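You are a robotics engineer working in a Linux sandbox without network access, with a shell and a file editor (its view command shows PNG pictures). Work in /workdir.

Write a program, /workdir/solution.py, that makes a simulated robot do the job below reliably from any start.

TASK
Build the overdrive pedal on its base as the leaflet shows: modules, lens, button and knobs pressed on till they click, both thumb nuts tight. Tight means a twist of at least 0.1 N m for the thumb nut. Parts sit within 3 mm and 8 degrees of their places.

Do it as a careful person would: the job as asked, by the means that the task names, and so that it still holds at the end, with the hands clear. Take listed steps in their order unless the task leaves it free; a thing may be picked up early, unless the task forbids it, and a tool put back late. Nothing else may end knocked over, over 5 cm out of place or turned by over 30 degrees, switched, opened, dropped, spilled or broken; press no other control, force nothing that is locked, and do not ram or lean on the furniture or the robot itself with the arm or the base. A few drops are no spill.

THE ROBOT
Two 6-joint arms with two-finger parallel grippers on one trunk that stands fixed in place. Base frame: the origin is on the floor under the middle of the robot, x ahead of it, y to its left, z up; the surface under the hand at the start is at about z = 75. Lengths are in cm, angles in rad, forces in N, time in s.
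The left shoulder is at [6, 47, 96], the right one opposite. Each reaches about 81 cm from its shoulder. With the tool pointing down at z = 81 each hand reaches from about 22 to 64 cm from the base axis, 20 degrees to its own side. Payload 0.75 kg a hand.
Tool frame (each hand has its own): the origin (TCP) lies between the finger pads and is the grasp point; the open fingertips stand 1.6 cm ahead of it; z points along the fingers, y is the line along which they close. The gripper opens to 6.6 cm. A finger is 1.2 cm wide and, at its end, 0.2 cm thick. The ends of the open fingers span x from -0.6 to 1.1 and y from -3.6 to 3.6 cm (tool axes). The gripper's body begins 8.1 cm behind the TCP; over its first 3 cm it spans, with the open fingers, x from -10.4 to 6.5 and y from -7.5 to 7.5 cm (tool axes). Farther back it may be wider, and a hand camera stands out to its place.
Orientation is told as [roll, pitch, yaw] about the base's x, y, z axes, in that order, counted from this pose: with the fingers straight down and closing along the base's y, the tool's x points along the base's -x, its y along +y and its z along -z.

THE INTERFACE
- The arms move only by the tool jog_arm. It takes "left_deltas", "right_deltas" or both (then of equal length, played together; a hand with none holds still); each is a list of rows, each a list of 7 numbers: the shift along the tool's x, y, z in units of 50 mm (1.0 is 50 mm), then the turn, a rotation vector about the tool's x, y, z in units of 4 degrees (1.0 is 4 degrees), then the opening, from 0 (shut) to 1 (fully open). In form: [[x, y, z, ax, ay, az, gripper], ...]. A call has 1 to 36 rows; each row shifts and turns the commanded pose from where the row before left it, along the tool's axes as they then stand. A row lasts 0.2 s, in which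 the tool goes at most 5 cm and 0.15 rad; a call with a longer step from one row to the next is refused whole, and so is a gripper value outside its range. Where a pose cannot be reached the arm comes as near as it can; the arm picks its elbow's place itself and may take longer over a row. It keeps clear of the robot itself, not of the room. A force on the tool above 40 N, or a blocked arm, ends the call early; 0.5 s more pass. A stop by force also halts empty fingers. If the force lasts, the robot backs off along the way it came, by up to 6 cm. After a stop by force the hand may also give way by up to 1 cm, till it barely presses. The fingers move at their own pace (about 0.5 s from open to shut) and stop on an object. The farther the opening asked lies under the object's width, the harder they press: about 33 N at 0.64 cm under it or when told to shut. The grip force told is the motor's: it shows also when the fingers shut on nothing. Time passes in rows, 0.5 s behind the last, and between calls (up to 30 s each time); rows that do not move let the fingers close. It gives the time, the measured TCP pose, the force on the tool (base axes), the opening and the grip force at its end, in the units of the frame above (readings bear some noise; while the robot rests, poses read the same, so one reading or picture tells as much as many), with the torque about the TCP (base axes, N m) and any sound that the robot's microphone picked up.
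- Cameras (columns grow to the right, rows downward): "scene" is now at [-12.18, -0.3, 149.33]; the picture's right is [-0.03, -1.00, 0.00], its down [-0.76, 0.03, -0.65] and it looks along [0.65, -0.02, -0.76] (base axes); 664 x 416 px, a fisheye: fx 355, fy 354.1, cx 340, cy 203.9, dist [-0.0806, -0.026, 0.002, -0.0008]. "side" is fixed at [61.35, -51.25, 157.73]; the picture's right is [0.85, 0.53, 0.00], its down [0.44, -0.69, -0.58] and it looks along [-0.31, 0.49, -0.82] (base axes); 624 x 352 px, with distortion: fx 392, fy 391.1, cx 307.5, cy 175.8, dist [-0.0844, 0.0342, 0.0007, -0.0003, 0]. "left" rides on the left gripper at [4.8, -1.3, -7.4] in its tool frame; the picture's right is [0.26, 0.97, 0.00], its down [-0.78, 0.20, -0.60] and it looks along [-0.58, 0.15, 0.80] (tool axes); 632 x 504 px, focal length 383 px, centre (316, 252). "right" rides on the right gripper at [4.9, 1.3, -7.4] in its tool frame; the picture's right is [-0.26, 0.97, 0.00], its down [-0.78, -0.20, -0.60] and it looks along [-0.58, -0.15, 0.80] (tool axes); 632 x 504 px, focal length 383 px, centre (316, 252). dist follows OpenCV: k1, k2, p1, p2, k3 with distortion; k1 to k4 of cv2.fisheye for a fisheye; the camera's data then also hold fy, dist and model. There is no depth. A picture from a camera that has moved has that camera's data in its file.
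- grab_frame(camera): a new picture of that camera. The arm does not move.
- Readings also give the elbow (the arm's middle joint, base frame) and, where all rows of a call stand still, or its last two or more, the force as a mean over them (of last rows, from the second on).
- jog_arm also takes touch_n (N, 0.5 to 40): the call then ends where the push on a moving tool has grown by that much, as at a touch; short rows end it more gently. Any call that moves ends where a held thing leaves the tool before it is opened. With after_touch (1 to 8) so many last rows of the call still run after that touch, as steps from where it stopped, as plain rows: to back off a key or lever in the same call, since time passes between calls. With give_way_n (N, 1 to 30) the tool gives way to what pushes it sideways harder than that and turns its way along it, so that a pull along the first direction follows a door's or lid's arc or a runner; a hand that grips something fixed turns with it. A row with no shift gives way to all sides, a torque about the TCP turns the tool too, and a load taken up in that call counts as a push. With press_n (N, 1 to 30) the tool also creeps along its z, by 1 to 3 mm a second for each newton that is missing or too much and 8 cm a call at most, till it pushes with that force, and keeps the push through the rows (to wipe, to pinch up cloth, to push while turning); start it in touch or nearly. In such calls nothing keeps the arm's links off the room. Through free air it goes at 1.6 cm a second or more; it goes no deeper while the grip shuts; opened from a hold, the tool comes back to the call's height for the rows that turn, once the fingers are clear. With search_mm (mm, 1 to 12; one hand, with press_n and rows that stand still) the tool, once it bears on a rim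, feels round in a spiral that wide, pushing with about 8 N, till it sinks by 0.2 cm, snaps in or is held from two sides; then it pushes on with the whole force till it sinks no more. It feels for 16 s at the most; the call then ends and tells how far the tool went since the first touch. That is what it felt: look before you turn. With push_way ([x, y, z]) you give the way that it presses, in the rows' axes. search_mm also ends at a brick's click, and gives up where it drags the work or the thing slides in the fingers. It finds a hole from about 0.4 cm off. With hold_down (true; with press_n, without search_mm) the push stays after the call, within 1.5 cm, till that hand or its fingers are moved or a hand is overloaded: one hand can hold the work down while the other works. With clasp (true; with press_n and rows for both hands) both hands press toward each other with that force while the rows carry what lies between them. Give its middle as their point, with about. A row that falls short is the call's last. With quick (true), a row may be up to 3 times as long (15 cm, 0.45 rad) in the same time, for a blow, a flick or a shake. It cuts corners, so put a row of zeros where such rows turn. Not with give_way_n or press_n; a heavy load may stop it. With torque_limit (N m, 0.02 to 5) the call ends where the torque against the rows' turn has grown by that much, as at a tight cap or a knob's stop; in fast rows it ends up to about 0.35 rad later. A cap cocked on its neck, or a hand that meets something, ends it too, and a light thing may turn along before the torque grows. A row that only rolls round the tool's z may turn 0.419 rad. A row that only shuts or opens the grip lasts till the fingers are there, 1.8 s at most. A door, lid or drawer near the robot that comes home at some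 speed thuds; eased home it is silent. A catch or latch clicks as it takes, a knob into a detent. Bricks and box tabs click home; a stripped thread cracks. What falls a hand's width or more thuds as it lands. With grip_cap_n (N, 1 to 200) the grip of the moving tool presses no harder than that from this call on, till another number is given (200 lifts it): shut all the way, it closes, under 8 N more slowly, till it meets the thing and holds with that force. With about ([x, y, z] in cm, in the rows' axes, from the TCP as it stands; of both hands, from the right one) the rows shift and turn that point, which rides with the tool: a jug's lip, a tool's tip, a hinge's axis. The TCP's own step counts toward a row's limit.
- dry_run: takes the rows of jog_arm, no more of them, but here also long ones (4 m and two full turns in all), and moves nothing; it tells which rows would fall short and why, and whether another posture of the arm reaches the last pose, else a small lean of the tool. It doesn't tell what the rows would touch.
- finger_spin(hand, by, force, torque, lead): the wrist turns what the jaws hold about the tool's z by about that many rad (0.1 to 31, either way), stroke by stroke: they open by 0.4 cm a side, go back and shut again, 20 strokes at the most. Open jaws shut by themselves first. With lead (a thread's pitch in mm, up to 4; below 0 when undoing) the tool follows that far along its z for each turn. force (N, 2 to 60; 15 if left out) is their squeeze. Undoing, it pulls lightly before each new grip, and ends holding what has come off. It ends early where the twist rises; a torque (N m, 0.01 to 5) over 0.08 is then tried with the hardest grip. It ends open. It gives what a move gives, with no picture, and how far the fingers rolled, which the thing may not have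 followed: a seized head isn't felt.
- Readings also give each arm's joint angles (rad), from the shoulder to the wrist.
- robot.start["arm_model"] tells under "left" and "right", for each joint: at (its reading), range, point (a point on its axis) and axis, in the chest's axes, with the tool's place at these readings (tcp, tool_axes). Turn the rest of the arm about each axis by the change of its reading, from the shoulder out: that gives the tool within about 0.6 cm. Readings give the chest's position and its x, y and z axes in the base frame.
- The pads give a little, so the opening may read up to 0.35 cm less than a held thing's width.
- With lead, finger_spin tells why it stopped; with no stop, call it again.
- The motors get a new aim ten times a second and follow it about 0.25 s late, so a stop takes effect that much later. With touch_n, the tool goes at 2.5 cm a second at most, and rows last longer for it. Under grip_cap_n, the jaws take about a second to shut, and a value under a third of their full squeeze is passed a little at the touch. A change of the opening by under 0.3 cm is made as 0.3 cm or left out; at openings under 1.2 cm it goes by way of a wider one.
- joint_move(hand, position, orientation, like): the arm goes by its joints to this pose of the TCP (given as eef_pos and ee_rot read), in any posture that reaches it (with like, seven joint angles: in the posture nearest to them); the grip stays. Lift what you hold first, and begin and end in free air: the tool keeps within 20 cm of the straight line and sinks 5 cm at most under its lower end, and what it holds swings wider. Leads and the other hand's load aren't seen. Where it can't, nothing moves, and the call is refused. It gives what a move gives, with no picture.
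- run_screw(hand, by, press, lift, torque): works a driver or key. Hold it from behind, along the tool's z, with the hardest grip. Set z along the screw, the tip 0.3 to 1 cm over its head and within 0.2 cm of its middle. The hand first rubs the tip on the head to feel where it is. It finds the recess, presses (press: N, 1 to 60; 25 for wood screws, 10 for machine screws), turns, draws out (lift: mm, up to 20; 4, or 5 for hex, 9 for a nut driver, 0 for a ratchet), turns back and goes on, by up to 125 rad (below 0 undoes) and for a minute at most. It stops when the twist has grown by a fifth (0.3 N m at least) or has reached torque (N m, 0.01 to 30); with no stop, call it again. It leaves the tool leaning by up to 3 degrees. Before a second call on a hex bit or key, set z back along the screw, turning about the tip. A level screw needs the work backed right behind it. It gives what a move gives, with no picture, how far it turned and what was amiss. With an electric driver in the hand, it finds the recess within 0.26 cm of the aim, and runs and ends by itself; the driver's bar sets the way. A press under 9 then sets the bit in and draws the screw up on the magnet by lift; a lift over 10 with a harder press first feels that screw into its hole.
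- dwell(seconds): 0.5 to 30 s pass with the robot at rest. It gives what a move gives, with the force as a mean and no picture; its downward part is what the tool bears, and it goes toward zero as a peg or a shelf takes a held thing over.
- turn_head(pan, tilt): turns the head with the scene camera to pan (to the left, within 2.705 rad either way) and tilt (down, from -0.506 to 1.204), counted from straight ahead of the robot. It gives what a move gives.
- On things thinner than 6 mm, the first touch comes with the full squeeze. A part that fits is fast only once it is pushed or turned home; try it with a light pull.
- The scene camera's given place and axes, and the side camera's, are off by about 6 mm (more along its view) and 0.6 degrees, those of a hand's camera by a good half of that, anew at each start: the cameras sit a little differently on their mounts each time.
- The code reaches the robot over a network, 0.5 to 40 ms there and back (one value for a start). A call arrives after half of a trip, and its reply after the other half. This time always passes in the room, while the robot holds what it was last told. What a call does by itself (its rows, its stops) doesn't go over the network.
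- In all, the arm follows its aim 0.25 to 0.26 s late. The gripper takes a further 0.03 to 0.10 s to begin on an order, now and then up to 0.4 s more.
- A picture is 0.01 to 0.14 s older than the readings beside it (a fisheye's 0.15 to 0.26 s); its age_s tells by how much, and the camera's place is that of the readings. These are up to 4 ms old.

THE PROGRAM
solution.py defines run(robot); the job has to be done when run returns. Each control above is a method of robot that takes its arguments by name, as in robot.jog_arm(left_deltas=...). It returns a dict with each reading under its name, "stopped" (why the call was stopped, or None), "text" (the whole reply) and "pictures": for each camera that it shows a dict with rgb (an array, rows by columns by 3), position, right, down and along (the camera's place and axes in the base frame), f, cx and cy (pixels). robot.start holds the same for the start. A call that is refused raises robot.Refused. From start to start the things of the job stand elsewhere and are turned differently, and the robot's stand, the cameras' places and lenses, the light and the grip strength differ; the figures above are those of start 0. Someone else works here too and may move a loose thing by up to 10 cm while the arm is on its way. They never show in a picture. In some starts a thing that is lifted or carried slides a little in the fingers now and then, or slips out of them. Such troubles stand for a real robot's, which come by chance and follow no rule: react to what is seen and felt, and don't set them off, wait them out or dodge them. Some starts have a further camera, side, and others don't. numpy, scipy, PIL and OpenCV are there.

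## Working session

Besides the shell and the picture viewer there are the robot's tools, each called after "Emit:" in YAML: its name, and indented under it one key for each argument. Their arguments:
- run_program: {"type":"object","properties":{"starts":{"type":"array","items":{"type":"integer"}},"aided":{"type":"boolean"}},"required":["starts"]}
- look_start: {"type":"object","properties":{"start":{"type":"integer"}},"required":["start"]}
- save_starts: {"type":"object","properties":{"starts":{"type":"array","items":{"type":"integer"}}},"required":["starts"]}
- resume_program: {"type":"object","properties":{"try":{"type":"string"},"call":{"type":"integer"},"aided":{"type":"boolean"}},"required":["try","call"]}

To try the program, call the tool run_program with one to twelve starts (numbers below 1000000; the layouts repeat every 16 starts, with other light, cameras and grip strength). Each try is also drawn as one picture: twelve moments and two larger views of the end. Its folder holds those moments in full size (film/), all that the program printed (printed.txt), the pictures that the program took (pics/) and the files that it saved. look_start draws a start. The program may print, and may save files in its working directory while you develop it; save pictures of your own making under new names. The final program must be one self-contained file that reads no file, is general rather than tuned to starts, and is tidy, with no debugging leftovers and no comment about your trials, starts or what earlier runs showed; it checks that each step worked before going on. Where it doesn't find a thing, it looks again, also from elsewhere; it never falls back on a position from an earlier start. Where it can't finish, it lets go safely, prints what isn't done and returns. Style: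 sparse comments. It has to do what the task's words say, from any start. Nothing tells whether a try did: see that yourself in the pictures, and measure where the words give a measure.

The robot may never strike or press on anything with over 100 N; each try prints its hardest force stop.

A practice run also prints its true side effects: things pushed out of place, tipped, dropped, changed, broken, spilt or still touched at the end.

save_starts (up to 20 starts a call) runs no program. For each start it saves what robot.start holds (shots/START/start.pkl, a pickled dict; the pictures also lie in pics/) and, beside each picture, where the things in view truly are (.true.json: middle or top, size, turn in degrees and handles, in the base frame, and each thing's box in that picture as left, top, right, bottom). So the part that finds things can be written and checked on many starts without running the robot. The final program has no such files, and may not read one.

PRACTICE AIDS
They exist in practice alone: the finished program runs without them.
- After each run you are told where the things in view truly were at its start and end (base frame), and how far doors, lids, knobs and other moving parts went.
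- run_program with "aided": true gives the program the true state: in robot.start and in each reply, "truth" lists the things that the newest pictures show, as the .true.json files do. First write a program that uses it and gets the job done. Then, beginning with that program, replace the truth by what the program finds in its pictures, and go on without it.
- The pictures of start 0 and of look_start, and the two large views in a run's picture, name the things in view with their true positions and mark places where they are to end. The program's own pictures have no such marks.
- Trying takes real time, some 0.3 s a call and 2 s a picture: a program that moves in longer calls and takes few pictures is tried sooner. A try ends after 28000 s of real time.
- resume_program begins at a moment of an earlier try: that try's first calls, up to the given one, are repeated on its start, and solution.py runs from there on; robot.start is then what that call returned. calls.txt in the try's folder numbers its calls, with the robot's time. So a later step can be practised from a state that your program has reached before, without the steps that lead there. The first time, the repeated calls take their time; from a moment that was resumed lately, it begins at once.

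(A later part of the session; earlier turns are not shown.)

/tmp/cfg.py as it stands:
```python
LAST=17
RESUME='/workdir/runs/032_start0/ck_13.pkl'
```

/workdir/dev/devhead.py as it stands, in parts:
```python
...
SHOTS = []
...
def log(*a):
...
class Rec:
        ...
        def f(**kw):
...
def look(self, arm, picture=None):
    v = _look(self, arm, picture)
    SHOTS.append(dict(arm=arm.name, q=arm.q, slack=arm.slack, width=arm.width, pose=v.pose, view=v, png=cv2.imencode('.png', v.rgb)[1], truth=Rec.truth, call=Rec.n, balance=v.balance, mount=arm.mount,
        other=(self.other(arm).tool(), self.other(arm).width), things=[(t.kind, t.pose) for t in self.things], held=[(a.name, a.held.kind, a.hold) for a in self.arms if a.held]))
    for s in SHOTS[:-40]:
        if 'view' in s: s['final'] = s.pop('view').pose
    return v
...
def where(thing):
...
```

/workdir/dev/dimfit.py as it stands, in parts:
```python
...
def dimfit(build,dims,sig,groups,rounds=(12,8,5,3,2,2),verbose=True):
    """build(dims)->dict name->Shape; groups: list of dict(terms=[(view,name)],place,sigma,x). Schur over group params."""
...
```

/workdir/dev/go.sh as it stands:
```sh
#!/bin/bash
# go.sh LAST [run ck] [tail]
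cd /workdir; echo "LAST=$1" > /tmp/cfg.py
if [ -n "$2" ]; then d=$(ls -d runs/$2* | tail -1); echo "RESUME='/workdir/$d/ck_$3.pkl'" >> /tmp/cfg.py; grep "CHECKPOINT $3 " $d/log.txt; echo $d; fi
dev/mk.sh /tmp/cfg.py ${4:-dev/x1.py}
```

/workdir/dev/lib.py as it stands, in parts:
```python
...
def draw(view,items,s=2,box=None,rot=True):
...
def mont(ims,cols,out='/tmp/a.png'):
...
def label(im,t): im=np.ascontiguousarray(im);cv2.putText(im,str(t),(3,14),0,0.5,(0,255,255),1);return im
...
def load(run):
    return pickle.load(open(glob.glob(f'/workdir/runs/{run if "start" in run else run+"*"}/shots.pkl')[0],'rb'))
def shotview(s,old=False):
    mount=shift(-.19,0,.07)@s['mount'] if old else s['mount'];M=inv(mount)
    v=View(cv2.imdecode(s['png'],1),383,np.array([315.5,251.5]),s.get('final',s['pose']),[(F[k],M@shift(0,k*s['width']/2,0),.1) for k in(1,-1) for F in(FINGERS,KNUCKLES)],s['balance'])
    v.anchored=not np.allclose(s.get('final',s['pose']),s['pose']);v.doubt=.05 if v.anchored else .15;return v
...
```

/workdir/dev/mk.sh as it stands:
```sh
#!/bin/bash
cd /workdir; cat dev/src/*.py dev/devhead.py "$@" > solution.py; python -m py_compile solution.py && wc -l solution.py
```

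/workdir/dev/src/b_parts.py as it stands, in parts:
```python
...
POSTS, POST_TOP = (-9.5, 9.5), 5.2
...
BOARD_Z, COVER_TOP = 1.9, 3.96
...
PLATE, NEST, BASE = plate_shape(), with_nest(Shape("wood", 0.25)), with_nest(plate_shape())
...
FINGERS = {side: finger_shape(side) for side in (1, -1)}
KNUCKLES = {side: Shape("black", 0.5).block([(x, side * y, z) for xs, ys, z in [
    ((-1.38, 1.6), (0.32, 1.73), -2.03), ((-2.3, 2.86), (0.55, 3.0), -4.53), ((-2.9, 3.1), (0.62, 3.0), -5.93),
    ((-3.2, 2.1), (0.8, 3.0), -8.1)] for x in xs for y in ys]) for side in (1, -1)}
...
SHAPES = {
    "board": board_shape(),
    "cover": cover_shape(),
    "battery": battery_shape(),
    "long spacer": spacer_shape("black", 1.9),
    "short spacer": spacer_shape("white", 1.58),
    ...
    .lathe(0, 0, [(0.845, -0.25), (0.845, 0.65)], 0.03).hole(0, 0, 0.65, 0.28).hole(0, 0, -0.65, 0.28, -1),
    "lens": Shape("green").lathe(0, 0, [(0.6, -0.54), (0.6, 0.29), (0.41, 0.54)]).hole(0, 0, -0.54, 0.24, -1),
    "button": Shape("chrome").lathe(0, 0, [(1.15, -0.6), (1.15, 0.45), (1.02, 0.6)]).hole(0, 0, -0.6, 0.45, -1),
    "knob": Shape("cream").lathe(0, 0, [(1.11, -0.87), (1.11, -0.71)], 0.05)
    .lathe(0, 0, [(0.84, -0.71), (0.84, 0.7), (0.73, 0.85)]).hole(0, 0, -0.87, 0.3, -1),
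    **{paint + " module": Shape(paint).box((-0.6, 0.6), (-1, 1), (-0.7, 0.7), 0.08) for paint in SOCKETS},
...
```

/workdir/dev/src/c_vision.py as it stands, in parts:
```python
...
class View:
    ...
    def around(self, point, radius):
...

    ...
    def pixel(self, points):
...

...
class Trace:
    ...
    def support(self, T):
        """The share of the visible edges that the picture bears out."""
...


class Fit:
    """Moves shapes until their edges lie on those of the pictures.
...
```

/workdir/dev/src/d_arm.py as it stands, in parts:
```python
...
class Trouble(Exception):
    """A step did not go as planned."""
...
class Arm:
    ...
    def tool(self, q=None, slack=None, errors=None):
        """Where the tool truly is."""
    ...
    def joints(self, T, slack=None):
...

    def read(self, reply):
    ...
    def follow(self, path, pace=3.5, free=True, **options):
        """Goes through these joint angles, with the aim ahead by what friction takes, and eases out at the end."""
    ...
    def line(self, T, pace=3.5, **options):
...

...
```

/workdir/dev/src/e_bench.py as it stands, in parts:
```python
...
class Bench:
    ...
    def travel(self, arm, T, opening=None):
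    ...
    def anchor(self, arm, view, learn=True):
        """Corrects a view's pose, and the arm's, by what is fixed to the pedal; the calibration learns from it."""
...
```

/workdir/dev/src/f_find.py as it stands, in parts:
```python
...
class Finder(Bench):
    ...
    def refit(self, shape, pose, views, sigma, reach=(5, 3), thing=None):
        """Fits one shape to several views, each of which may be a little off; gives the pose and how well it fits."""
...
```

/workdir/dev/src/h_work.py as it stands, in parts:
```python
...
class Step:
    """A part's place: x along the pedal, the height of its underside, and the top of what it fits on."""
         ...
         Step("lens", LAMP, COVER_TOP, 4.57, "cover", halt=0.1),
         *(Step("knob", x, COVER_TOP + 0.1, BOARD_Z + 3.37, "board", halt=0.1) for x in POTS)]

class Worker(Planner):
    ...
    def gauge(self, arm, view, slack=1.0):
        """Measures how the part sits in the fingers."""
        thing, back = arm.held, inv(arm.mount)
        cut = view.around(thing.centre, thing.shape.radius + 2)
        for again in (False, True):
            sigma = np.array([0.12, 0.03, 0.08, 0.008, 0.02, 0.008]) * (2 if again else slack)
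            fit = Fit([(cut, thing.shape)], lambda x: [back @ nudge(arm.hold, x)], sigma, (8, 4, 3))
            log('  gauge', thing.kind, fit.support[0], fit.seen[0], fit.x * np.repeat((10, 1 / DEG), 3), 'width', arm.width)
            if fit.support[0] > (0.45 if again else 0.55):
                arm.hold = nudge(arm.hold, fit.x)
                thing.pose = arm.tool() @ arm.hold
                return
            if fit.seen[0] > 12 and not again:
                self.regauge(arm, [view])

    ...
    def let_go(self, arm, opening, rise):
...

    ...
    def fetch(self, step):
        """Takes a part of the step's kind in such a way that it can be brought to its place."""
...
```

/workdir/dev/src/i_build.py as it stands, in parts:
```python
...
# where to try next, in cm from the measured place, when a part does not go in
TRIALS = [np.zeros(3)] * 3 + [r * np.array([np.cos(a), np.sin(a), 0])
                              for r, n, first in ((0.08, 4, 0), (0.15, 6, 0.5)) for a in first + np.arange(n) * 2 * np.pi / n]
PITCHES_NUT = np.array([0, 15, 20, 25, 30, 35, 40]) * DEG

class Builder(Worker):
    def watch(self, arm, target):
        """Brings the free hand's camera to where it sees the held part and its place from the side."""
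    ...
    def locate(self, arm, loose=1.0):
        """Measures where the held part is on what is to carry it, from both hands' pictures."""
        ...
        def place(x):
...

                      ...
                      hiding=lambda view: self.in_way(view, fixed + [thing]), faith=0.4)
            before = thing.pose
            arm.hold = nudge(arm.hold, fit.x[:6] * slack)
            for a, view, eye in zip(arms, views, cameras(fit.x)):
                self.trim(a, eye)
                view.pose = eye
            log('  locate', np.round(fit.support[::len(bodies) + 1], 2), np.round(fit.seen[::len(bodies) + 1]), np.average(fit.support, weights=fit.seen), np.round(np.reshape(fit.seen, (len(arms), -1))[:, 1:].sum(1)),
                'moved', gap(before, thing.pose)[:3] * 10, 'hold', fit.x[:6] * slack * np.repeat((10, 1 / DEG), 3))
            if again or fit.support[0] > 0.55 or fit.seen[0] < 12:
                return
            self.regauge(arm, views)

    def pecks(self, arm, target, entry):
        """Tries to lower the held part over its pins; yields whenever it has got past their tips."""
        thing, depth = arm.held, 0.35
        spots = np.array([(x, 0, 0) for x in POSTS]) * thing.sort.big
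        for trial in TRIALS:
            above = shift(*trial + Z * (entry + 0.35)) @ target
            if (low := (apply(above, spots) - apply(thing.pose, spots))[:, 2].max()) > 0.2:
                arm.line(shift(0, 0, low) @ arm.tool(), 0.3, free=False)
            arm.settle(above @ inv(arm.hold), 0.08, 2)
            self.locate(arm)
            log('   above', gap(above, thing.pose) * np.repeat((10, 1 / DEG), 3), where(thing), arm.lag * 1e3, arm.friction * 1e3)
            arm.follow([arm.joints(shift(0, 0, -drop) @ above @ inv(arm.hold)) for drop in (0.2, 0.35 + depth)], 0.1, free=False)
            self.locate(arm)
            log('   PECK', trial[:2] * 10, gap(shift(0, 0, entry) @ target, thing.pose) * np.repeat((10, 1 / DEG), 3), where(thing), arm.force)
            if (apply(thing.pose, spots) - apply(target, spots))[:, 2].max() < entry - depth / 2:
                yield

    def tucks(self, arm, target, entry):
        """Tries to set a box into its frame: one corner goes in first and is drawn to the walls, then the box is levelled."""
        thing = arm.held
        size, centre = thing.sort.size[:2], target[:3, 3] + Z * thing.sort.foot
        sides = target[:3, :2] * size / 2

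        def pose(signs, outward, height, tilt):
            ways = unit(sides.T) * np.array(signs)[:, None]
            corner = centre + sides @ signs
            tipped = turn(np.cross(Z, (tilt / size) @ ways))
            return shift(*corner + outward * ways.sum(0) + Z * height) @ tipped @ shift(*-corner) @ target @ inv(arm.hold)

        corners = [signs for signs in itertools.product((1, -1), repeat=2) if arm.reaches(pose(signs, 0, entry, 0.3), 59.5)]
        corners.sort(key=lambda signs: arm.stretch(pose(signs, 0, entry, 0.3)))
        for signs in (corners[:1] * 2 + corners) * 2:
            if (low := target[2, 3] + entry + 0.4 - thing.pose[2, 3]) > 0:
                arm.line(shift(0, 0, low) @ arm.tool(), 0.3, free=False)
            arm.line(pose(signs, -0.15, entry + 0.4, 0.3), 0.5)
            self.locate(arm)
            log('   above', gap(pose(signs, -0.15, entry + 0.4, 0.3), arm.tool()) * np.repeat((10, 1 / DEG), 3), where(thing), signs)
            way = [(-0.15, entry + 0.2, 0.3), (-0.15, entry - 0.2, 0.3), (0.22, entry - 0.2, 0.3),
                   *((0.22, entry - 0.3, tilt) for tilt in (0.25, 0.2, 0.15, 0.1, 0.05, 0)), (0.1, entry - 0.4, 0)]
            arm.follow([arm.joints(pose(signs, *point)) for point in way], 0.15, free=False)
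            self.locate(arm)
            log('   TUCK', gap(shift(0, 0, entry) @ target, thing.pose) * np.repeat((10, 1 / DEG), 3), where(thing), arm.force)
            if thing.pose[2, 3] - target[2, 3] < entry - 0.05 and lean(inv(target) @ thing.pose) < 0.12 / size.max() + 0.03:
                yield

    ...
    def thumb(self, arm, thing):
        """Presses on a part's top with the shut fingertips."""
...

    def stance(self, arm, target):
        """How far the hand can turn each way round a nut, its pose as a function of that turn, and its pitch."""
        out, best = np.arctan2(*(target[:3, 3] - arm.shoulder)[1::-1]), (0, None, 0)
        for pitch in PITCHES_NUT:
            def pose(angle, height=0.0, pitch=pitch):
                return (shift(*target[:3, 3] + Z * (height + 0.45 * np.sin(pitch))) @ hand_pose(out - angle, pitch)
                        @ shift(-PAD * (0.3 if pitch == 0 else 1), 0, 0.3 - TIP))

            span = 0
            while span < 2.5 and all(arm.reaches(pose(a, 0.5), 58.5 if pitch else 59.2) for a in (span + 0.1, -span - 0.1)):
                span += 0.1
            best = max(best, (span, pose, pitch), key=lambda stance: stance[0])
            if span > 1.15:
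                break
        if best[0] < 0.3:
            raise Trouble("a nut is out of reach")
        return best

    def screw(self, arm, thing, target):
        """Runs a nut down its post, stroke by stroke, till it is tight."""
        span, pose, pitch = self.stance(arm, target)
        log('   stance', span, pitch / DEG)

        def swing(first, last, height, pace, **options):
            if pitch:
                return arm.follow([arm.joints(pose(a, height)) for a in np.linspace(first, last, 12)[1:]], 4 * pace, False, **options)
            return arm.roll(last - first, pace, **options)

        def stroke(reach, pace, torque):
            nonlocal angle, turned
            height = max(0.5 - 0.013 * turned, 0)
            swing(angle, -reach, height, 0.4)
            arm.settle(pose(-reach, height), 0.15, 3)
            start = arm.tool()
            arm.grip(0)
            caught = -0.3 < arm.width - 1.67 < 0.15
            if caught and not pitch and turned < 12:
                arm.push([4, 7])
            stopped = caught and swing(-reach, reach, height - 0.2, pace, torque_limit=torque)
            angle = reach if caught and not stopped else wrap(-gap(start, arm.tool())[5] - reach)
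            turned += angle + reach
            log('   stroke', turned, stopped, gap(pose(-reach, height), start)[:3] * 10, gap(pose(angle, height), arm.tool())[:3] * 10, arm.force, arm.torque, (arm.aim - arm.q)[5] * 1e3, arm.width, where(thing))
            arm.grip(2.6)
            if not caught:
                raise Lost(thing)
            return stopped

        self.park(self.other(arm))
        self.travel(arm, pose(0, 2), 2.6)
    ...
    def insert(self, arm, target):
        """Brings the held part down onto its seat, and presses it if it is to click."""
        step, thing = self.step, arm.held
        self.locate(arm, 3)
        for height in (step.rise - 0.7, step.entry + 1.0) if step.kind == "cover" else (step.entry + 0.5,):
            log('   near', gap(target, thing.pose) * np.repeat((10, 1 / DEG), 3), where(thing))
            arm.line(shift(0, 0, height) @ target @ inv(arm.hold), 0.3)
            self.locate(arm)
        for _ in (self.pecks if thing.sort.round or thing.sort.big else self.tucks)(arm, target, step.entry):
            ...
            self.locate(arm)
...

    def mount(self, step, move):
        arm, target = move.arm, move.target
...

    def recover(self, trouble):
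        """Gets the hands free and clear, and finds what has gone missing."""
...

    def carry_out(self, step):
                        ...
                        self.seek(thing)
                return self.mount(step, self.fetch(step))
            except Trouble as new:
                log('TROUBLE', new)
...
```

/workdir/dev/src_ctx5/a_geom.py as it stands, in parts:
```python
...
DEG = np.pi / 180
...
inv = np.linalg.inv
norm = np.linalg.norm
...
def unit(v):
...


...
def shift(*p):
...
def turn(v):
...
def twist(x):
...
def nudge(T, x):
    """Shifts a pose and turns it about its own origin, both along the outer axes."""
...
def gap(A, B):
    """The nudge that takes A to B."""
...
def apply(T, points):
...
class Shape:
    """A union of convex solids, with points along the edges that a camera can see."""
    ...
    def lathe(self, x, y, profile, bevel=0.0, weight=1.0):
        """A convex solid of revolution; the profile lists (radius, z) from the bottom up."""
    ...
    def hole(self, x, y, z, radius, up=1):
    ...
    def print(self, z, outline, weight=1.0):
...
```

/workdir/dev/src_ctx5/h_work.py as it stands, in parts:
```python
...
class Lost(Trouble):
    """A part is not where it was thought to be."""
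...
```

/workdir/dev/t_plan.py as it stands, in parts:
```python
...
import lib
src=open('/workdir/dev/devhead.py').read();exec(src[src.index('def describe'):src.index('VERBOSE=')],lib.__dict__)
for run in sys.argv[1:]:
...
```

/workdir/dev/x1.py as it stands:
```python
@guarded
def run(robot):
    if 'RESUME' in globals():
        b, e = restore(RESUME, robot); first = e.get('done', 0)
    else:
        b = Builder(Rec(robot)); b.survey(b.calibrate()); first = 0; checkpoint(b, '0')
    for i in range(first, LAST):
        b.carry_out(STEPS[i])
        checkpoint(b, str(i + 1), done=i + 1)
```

View /tmp/a.png

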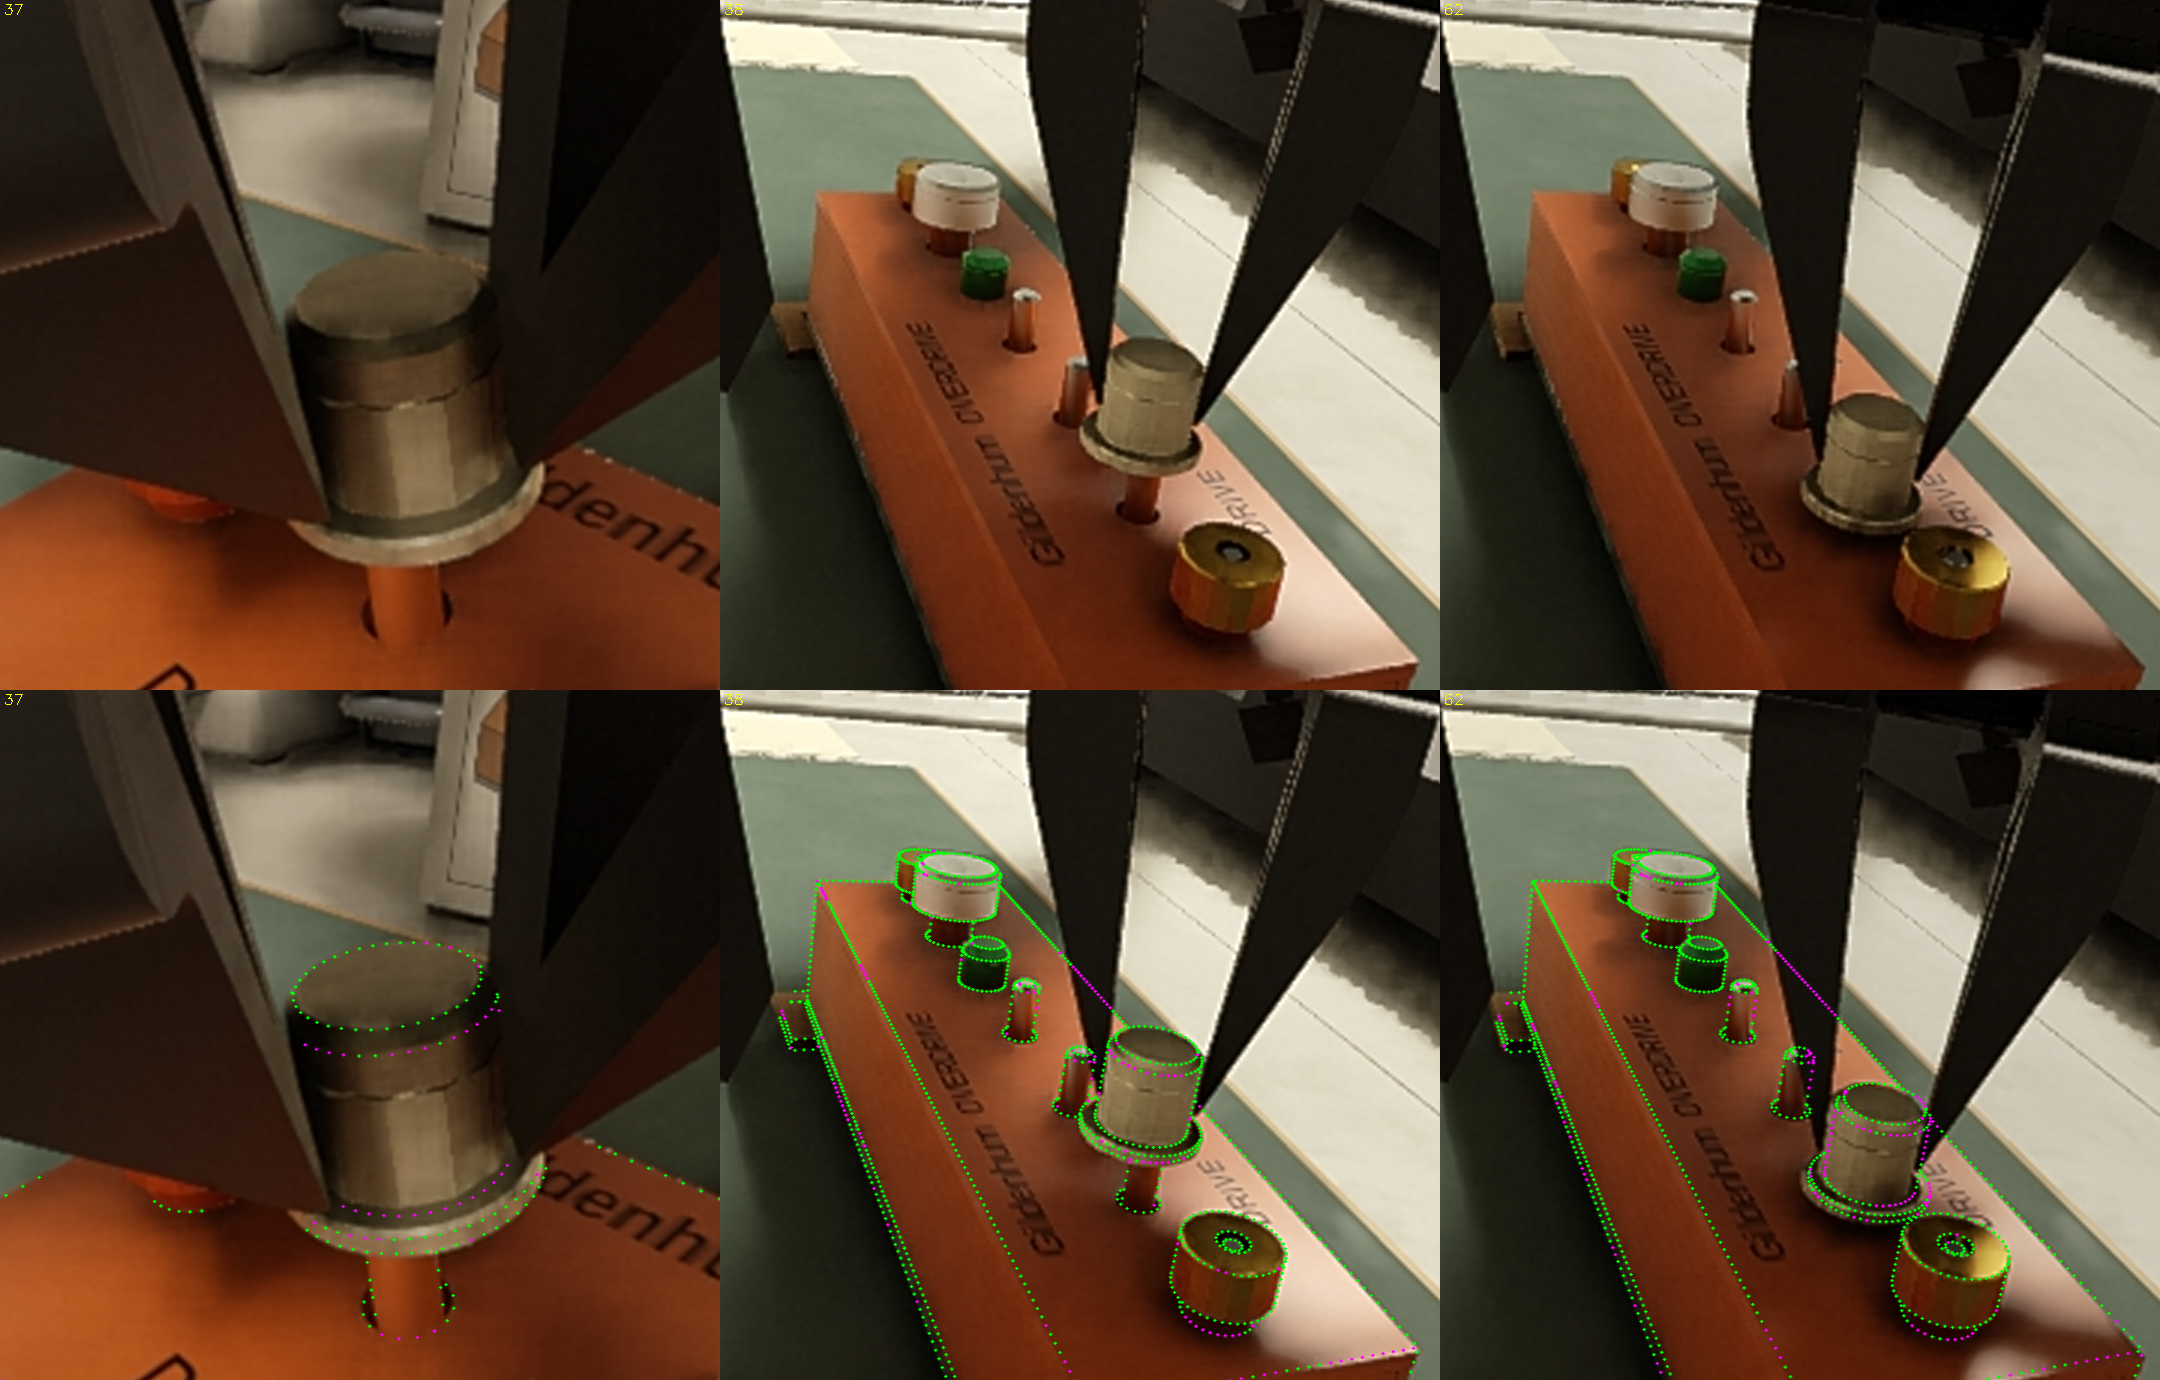

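```bash
cd /workdir; cat > dev/fit_knob.py <<'EOF'
from dimfit import *
def build(d):
    return dict(knob=Shape("cream").lathe(0, 0, [(d['sr'], -0.9), (d['sr'], d['s1'])], d['sb']).lathe(0, 0, [(d['r'], d['s1']), (d['r'], d['c0']), (d['rt'], d['c1'])]),
      lens=Shape("green").lathe(0, 0, [(d['lr'], -0.54), (d['lr'], d['l0']), (d['lt'], d['l1'])]),cover=SHAPES['cover'],board=SHAPES['board'],nest=NEST)
dims=dict(sr=1.11,s1=-.72,sb=.02,r=.85,c0=.75,rt=.73,c1=.9,lr=.6,l0=.29,lt=.41,l1=.54,zoom=1.)
groups=[];S0=build(dims)
S=load('033')
for i in range(1,len(S)-1):
    s=S[i];v=shotview(s);back=inv(v.pose);n=S[i+1]
    if not s['held'] or not n['held']: continue
    a,k,h=n['held'][0]
    if a==s['arm']: T=inv(s['mount'])@h
    else:
        T=back@[P for kk,P in n['things'] if kk==k and norm(P[:3,3]-s['other'][0][:3,3])<3.5][0]
        v.screens+=[(sh,back@s['other'][0]@shift(0,kk*s['other'][1]/2,0),.05) for kk in(1,-1) for sh in(FINGERS[kk],KNUCKLES[kk])]
    # distance is fixed by the prior
    g=dict(terms=[(v,k)],place=lambda x,T=T:[T@twist(x)],sigma=[.06]*3+[.01,.01,1e-4],i=i,k=k)
    F=Fit([(v,S0[k])],g['place'],g['sigma'],(6,4,3));g['x']=F.x
    if F.support[0]>.45: groups.append(g)
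print(len(groups))
sig={k:.08 for k in dims};sig['zoom']=.0001;sig['sb']=.001
dims=dimfit(build,dims,sig,groups,(4,3,3,2,2))
for k in('knob','lens'): print(k,np.round([g['fit'].support[0] for g in groups if g['k']==k],2))
S1=build(dims);ims=[]
for g in groups[::7]:
    v=g['terms'][0][0];T=g['fit'].poses[0];u=v.pixel(T[:3,3]).astype(int);r=int(1.5*383/T[2,3])
    ims.append(label(draw(v,[(S1[g['k']],T)],150/r,(u[0]-r,u[1]-r,u[0]+r,u[1]+r)),g['i']))
mont(ims,6)
EOF
cd dev; python fit_knob.py
```

```text
69
4 support 0.668 step 0.03
3 support 0.693 step 0.006
3 support 0.694 step 0.003
2 support 0.695 step 0.001
2 support 0.695 step 0.001
sr=1.088 s1=-0.716 sb=0.020 r=0.836 c0=0.735 rt=0.721 c1=0.864 lr=0.600 l0=0.251 lt=0.392 l1=0.517 zoom=1.000
knob [0.66 0.66 0.64 0.75 0.63 0.76 0.64 0.47 0.64 0.71 0.62 0.44 0.63 0.75 0.63 0.72 0.62 0.73 0.62 0.43 0.61 0.76 0.63 0.62 0.68 0.68 0.68 0.7  0.69 0.7  0.75 0.69 0.71 0.46 0.7  0.7  0.71 0.71 0.71 0.71 0.67 0.71 0.69
 0.7  0.71 0.48 0.7  0.69 0.69]
lens [0.78 0.76 0.8  0.74 0.78 0.8  0.73 0.81 0.82 0.79 0.82 0.72 0.81 0.66 0.82 0.72 0.81 0.81 0.76 0.8 ]
```

View /tmp/a.png

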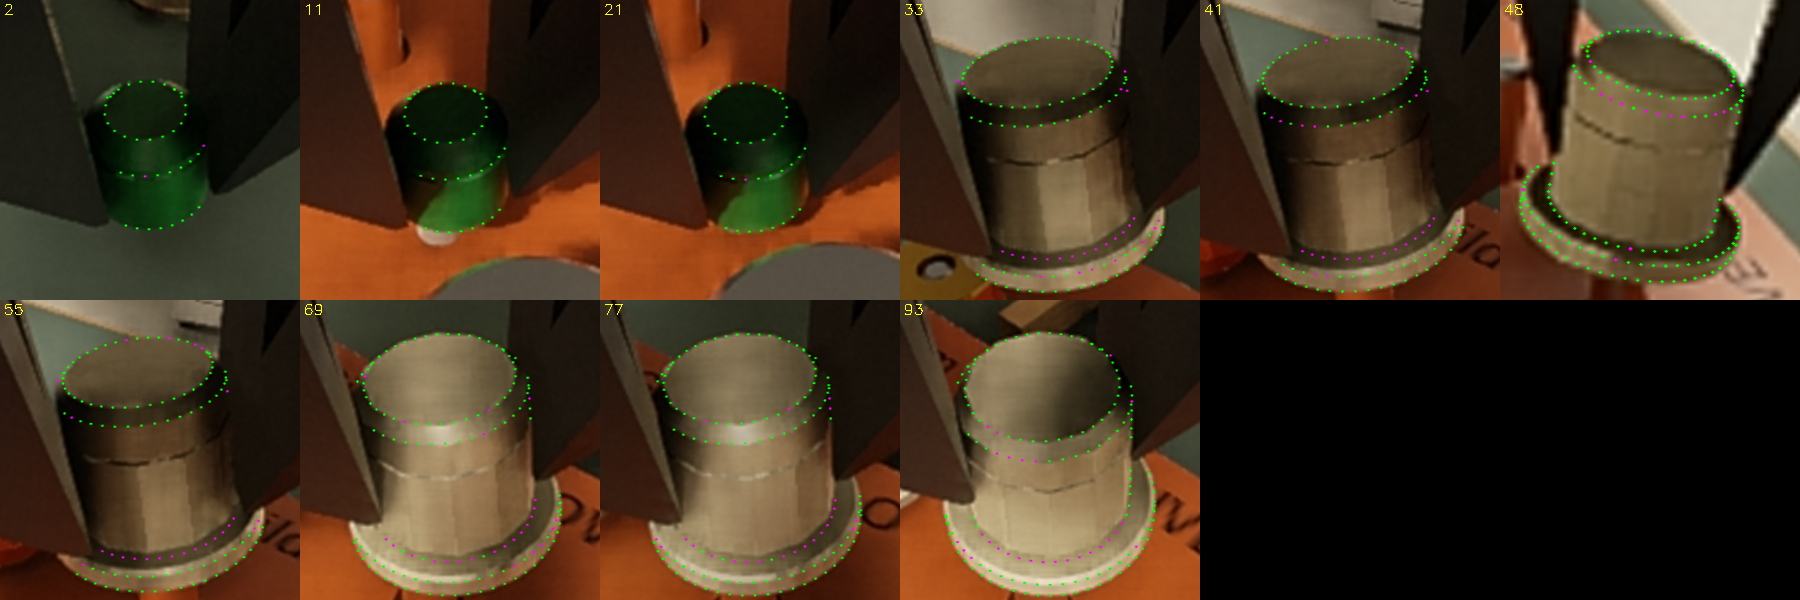

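```bash
cd /workdir/dev; sed -i "s/\[(d\['sr'\], -0.9), (d\['sr'\], d\['s1'\])\], d\['sb'\]).lathe(0, 0, \[(d\['r'\], d\['s1'\])/[(d['sr'], -0.9), (d['sr'], d['s1']), (d['r2'], d['s2'])]).lathe(0, 0, [(d['r'], d['s2'])/; s/sb=.02,/sb=.02,r2=1.02,s2=-.64,/; s/s1=-.72/s1=-.74/" fit_knob.py; python fit_knob.py
```

```text
68
4 support 0.687 step 0.042
3 support 0.725 step 0.006
3 support 0.726 step 0.002
2 support 0.726 step 0.003
2 support 0.725 step 0.001
sr=1.087 s1=-0.727 sb=0.020 r2=1.020(±0.08) s2=-0.649 r=0.830 c0=0.721 rt=0.720 c1=0.852 lr=0.600 l0=0.251 lt=0.392 l1=0.517 zoom=1.000
knob [0.75 0.74 0.71 0.78 0.71 0.81 0.72 0.71 0.75 0.71 0.7  0.8  0.71 0.76 0.71 0.77 0.7  0.69 0.81 0.72 0.43 0.71 0.7  0.76 0.68 0.75 0.71 0.71 0.79 0.71 0.71 0.47 0.72 0.74 0.72 0.72 0.71 0.69 0.68 0.73 0.71 0.47 0.73
 0.72 0.46 0.73 0.71 0.7 ]
lens [0.77 0.76 0.79 0.74 0.79 0.8  0.72 0.81 0.82 0.79 0.82 0.72 0.81 0.66 0.81 0.72 0.81 0.81 0.76 0.8 ]
```

View /tmp/a.png

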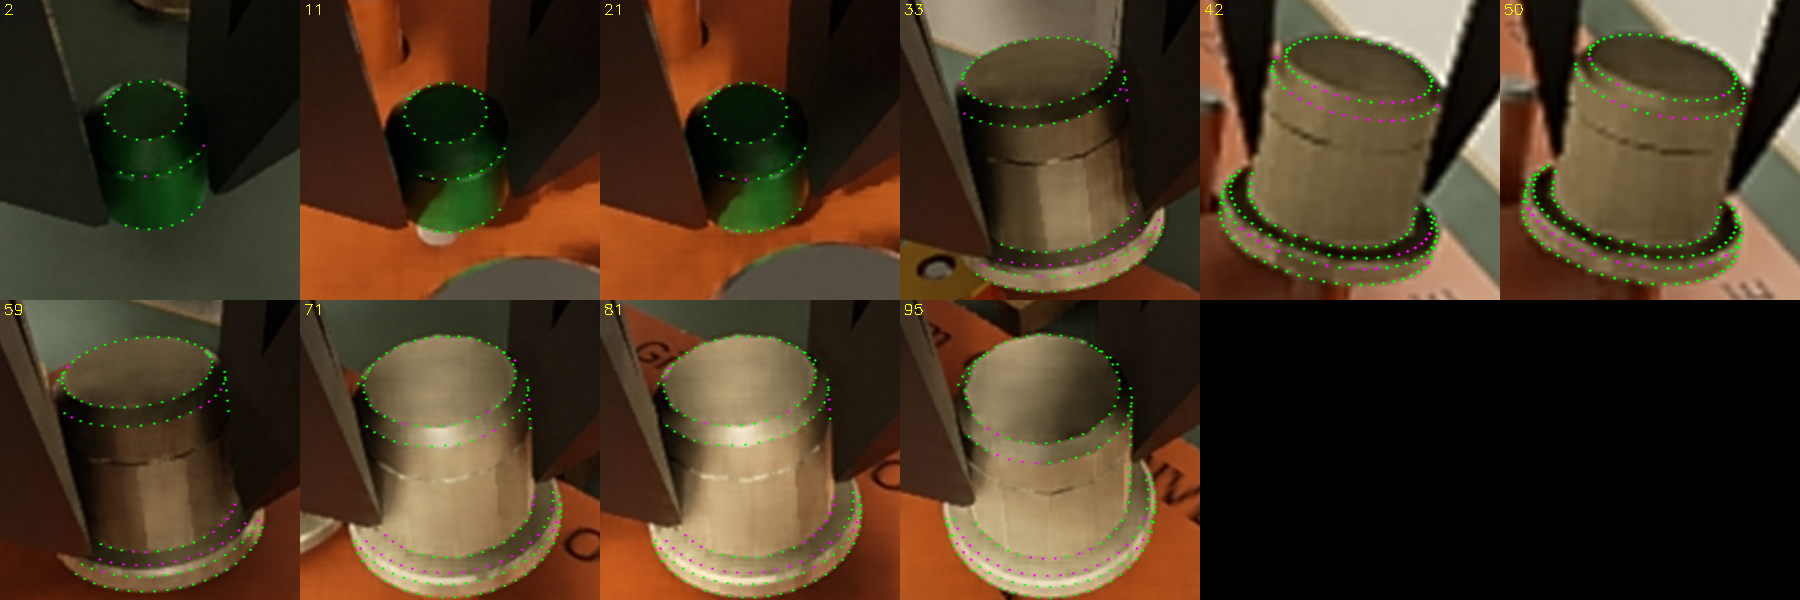

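```bash
cd /workdir; ls runs/033_start0 runs/033_start0/pics | head -30; ls runs/033_start0/pics | wc -l; du -sh runs; df -h . | tail -1; free -m; nproc
```

```text
runs/033_start0:
calls.txt
ck_14.pkl
ck_15.pkl
ck_16.pkl
ck_17.pkl
film
film.png
log.txt
moves.pkl
pics
printed.txt
shots.pkl
solution.py

runs/033_start0/pics:
1003_right.json
1003_right.png
1006_right.json
1006_right.png
1007_left.json
1007_left.png
1009_right.json
1009_right.png
1010_left.json
1010_left.png
1013_right.json
1013_right.png
1014_left.json
1014_left.png
210
1.1G	runs
/dev/vda        252G  2.6G   79G   4% /
               total        used        free      shared  buff/cache   available
Mem:            3984         329        3560          13         316        3655
Swap:              0           0           0
2
```

```bash
cd /workdir; cp -r dev/src dev/src_ctx6; python - <<'EOF'
import re
def sub(path,a,b,n=1):
    s=open(path).read(); assert s.count(a)>=1,(path,a); open(path,'w').write(s.replace(a,b) if n==0 else s.replace(a,b,n))
P='dev/src/b_parts.py'
sub(P,'[(0.6, -0.54), (0.6, 0.29), (0.41, 0.54)]','[(0.6, -0.54), (0.6, 0.26), (0.4, 0.53)]')
sub(P,'''[(1.11, -0.87), (1.11, -0.71)], 0.05)
    .lathe(0, 0, [(0.84, -0.71), (0.84, 0.7), (0.73, 0.85)]).hole(0, 0, -0.87, 0.3, -1)''','''[(1.11, -0.9), (1.11, -0.66)], 0.05)
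    .lathe(0, 0, [(0.845, -0.66), (0.845, 0.75), (0.735, 0.88)]).hole(0, 0, -0.9, 0.3, -1)''')
P='dev/src/h_work.py'
sub(P,'Step("knob", x, COVER_TOP + 0.1, BOARD_Z + 3.37, "board", halt=0.1)','Step("knob", x, COVER_TOP + 0.14, BOARD_Z + 3.37, "board", halt=0.15)')
sub(P,'fit.support[0] > (0.45 if again else 0.55)','fit.support[0] > (0.42 if again else 0.5)')
P='dev/src/i_build.py'
s=open(P).read()
a=s.index('    def pecks(');b=s.index('    def tucks(')
s=s[:a]+'''    def pecks(self, arm, target, entry):
        """Tries to lower the held part over its pins, allowing for earlier misses; yields whenever it is past their tips."""
        thing, depth, lead = arm.held, 0.35, np.zeros(6)
        spots = np.array([(x, 0, 0) for x in POSTS]) * thing.sort.big
        aside = 0.18 * unit(np.cross(Z, target[:3, 3] - arm.shoulder))
        for n, trial in enumerate(TRIALS):
            goal = shift(*trial + Z * entry) @ target
            T = nudge(goal, lead) @ inv(arm.hold)
            way = [shift(0, 0, max((apply(goal, spots) - apply(thing.pose, spots))[:, 2].max() + 0.5, 0)) @ arm.tool(),
                   shift(*aside + Z * 0.65) @ T, *(shift(0, 0, height) @ T for height in (0.45, 0.2, -depth))]
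            arm.follow([arm.joints(P) for P in way], 0.12, free=False)
            self.locate(arm)
            log('   PECK', trial[:2] * 10, lead[[0, 1, 5]] * (10, 10, 1 / DEG), gap(shift(0, 0, entry) @ target, thing.pose) * np.repeat((10, 1 / DEG), 3), where(thing), arm.force)
            lead -= np.clip(gap(goal, thing.pose), -0.4, 0.4) * (1, 1, 0, 0, 0, thing.sort.big) * max(0.9 / (1 + 0.6 * n), 0.4)
            if (apply(thing.pose, spots) - apply(target, spots))[:, 2].max() < entry - depth / 2:
                yield

'''+s[b:]
s=s.replace('TRIALS = [np.zeros(3)] * 3 +','TRIALS = [np.zeros(3)] * 4 +').replace('PITCHES_NUT','LEANS')
s=s.replace('''            if again or fit.support[0] > 0.55 or fit.seen[0] < 12:''','''            support, seen = fit.support[::len(bodies) + 1], fit.seen[::len(bodies) + 1]
            if again or sum(seen) < 12 or np.average(support, weights=seen) > 0.5:''')
a=s.index('    def mount(');b=s.index('    def recover(')
s=s[:a]+'''    def verify(self, thing, step, arms):
        """Makes sure that a part which was let go of sits in its place."""
        views, target, thing.step = [], thing.pose, None
        for arm in arms:
            view = self.look(arm)
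            self.anchor(arm, view, False)
            views.append(view.around(thing.centre, thing.shape.radius + 1.5))
        halted = shift(0, 0, step.halt * (not step.clicks)) @ target
        sigma = [0.15, 0.15, 0.25, 0.03, 0.03, 1e-4 if thing.sort.round else 0.03]
        pose, score = self.refit(thing.shape, halted, views, sigma, (8, 4, 3), thing)
        off = norm(apply(pose, thing.shape.points) - apply(halted, thing.shape.points), axis=1).max()
        log('   verify', score, off * 10, gap(halted, pose) * np.repeat((10, 1 / DEG), 3), [v.doubt for v in views], where(thing))
        if score < 0.35:
            raise Lost(thing)
        if off > 0.35 + step.halt:
            thing.pose = pose
            raise Trouble(f"the {thing.kind} is not in its place")
        thing.step = step

    def mount(self, step, move):
        arm, target = move.arm, move.target
        thing, arm.clicked = arm.held, False
        self.travel(arm, shift(0, 0, step.rise) @ target @ inv(arm.hold))
        self.watcher = self.watch(arm, target)
        self.insert(arm, target)
        height = thing.pose[2, 3] - target[2, 3]
        self.let_go(arm, move.release, min(step.rise + 0.5, 3))
        thing.pose = target
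        if step.clicks and not arm.clicked and (height > 0.07 or not thing.sort.flips):
            self.thumb(arm, thing)
        if step.clicks and not arm.clicked:
            if "module" in thing.kind:
                thing.sort, thing.pose = thing.sort.oriented, target @ turn(X * np.pi)
            raise Trouble(f"the {thing.kind} did not click")
        if step.clicks:
            thing.step = step
        else:
            self.verify(thing, step, [a for a in (arm, self.watcher) if a])
        log('   DONE', thing.kind, where(thing))

'''+s[b:]
s=s.replace('''                return self.mount(step, self.fetch(step))
''','''                if not any(thing.step is step for thing in self.things):
                    self.mount(step, self.fetch(step))
                if step.kind == "nut":
                    self.screw(next(thing for thing in self.things if thing.step is step))
                return
''')
s=s.replace('''    def screw(self, arm, thing, target):
        """Runs a nut down its post, stroke by stroke, till it is tight."""
        span, pose, pitch = self.stance(arm, target)
''','''    def screw(self, thing):
        """Runs a nut down its post, stroke by stroke, till it is tight."""
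        arm = min(self.arms, key=lambda arm: norm(arm.shoulder - thing.centre))
        span, pose, pitch = self.stance(arm, thing.pose)
''')
s=s.replace('''            if not caught:
                raise Lost(thing)
''','''            if not caught:
                arm.line(shift(0, 0, 2.5) @ arm.tool(), 1.0)
                self.verify(thing, thing.step, [arm])
                raise Trouble("a nut was not caught")
''')
open(P,'w').write(s)
P='dev/devhead.py'
sub(P,"png=cv2.imencode('.png', v.rgb)[1], ","")
sub(P,"for s in SHOTS[:-40]:","for s in SHOTS[:-4]:")
P='dev/lib.py'
sub(P,'''    return pickle.load(open(glob.glob(f'/workdir/runs/{run if "start" in run else run+"*"}/shots.pkl')[0],'rb'))''','''    f=glob.glob(f'/workdir/runs/{run if "start" in run else run+"*"}/shots.pkl')[0];S=pickle.load(open(f,'rb'))
    for s in S: s['file']=os.path.dirname(f)+'/pics/%03d_%s.png'%(s['call'],s['arm'])
    return S''')
sub(P,"cv2.imdecode(s['png'],1)","(cv2.imdecode(s['png'],1) if 'png' in s else np.ascontiguousarray(cv2.imread(s['file'])[...,::-1]))")
EOF
cd dev; python - <<'EOF'
from lib import *
S=load('033');s=S[37];print(s['file'],os.path.exists(s['file']));a=cv2.imdecode(s['png'],1);b=cv2.imread(s['file'])[...,::-1];print(abs(a.astype(int)-b).max())
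EOF
ls /workdir/runs/021_start0/pics | head -4
```

```text
/workdir/runs/033_start0/pics/1007_right.png False
000_left.json
000_left.png
000_right.json
000_right.png[ WARN:0@0.449] global loadsave.cpp:275 findDecoder imread_('/workdir/runs/033_start0/pics/1007_right.png'): can't open/read file: check file path/integrity
Traceback (most recent call last):
  File "<stdin>", line 2, in <module>
TypeError: 'NoneType' object is not subscriptable
```

```bash
cd /workdir; python - <<'EOF'
def sub(path,a,b,n=1):
    s=open(path).read(); assert s.count(a)>=1,(path,a); open(path,'w').write(s.replace(a,b) if n==0 else s.replace(a,b,n))
sub('dev/lib.py',"%(s['call'],s['arm'])","%(s['call']-1,s['arm'])")
P='dev/src/i_build.py'
sub(P,'def verify(self, thing, step, arms):','def verify(self, thing, step, arms, height):')
sub(P,'shift(0, 0, step.halt * (not step.clicks)) @ target','shift(0, 0, height) @ target')
sub(P,'[a for a in (arm, self.watcher) if a])','[a for a in (arm, self.watcher) if a], step.halt)')
sub(P,'self.verify(thing, thing.step, [arm])','self.verify(thing, thing.step, [arm], height)')
sub(P,'''    def stance(self, arm, target):''','''    def stance(self, arm, target):''')
EOF
cd dev; python - <<'EOF'
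from lib import *
for r in('033','021'):
  S=load(r);s=S[17];print(s['file'],os.path.exists(s['file']));a=cv2.imdecode(s['png'],1);b=cv2.imread(s['file'])[...,::-1];print(abs(a.astype(int)-b).max())
EOF
cd ..; dev/go.sh 17
```

```text
/workdir/runs/033_start0/pics/955_right.png False
2083 solution.py
[ WARN:0@0.455] global loadsave.cpp:275 findDecoder imread_('/workdir/runs/033_start0/pics/955_right.png'): can't open/read file: check file path/integrity
Traceback (most recent call last):
  File "<stdin>", line 3, in <module>
TypeError: 'NoneType' object is not subscriptable
```

```bash
cd /workdir/dev; python - <<'EOF'
from lib import *
for r in('033','021'):
  S=load(r);print([(s['call'],s['arm'][0]) for s in S[:22]]);print(sorted([f for f in os.listdir(os.path.dirname(S[0]['file'])) if f.endswith('png')],key=lambda f:int(f.split('_')[0]))[:26])
EOF
head -8 /workdir/runs/021_start0/calls.txt | cut -c1-150
```

```text
[(918, 'r'), (920, 'r'), (927, 'r'), (930, 'r'), (931, 'l'), (933, 'r'), (934, 'l'), (937, 'r'), (938, 'l'), (940, 'r'), (941, 'l'), (945, 'r'), (946, 'l'), (948, 'r'), (949, 'l'), (953, 'r'), (954, 'l'), (956, 'r'), (957, 'l'), (961, 'r'), (962, 'l'), (964, 'r')]
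['992_right.png', '994_right.png', '996_right.png', '1003_right.png', '1006_right.png', '1007_left.png', '1009_right.png', '1010_left.png', '1013_right.png', '1014_left.png', '1017_right.png', '1018_left.png', '1022_right.png', '1023_left.png', '1025_right.png', '1026_left.png', '1030_right.png', '1031_left.png', '1033_right.png', '1034_left.png', '1038_right.png', '1039_left.png', '1041_right.png', '1042_left.png', '1046_right.png', '1047_left.png']
[(3, 'l'), (6, 'l'), (9, 'l'), (12, 'l'), (14, 'l'), (16, 'l'), (18, 'l'), (20, 'l'), (22, 'l'), (24, 'l'), (26, 'l'), (28, 'l'), (31, 'l'), (33, 'l'), (37, 'r'), (40, 'r'), (43, 'r'), (45, 'r'), (47, 'r'), (49, 'r'), (51, 'r'), (53, 'r')]
['000_scene.png', '000_left.png', '000_right.png', '000_side.png', '003_left.png', '007_left.png', '010_left.png', '014_left.png', '016_left.png', '019_left.png', '021_left.png', '024_left.png', '027_left.png', '029_left.png', '032_left.png', '034_left.png', '038_left.png', '040_left.png', '045_right.png', '049_right.png', '052_right.png', '055_right.png', '057_right.png', '060_right.png', '062_right.png', '065_right.png']
1 2.6 s jog_arm
2 3.9 s jog_arm
3 3.9 s grab_frame
4 8.7 s jog_arm
5 9.6 s jog_arm
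6 9.6 s grab_frame
7 11.0 s jog_arm
8 11.9 s jog_arm
```

```bash
cd /workdir; python - <<'EOF'
def sub(path,a,b,n=1):
    s=open(path).read(); assert s.count(a)>=1,(path,a); open(path,'w').write(s.replace(a,b) if n==0 else s.replace(a,b,n))
P='dev/devhead.py'
sub(P,"    SHOTS.append(dict(","    cv2.imwrite(f'im{len(SHOTS):04d}.png', v.rgb[..., ::-1])\n    SHOTS.append(dict(")
sub('dev/lib.py',"""for s in S: s['file']=os.path.dirname(f)+'/pics/%03d_%s.png'%(s['call']-1,s['arm'])""","""for i,s in enumerate(S): s['file']=os.path.dirname(f)+'/im%04d.png'%i""")
EOF
dev/go.sh 17
```

```text
2084 solution.py
```

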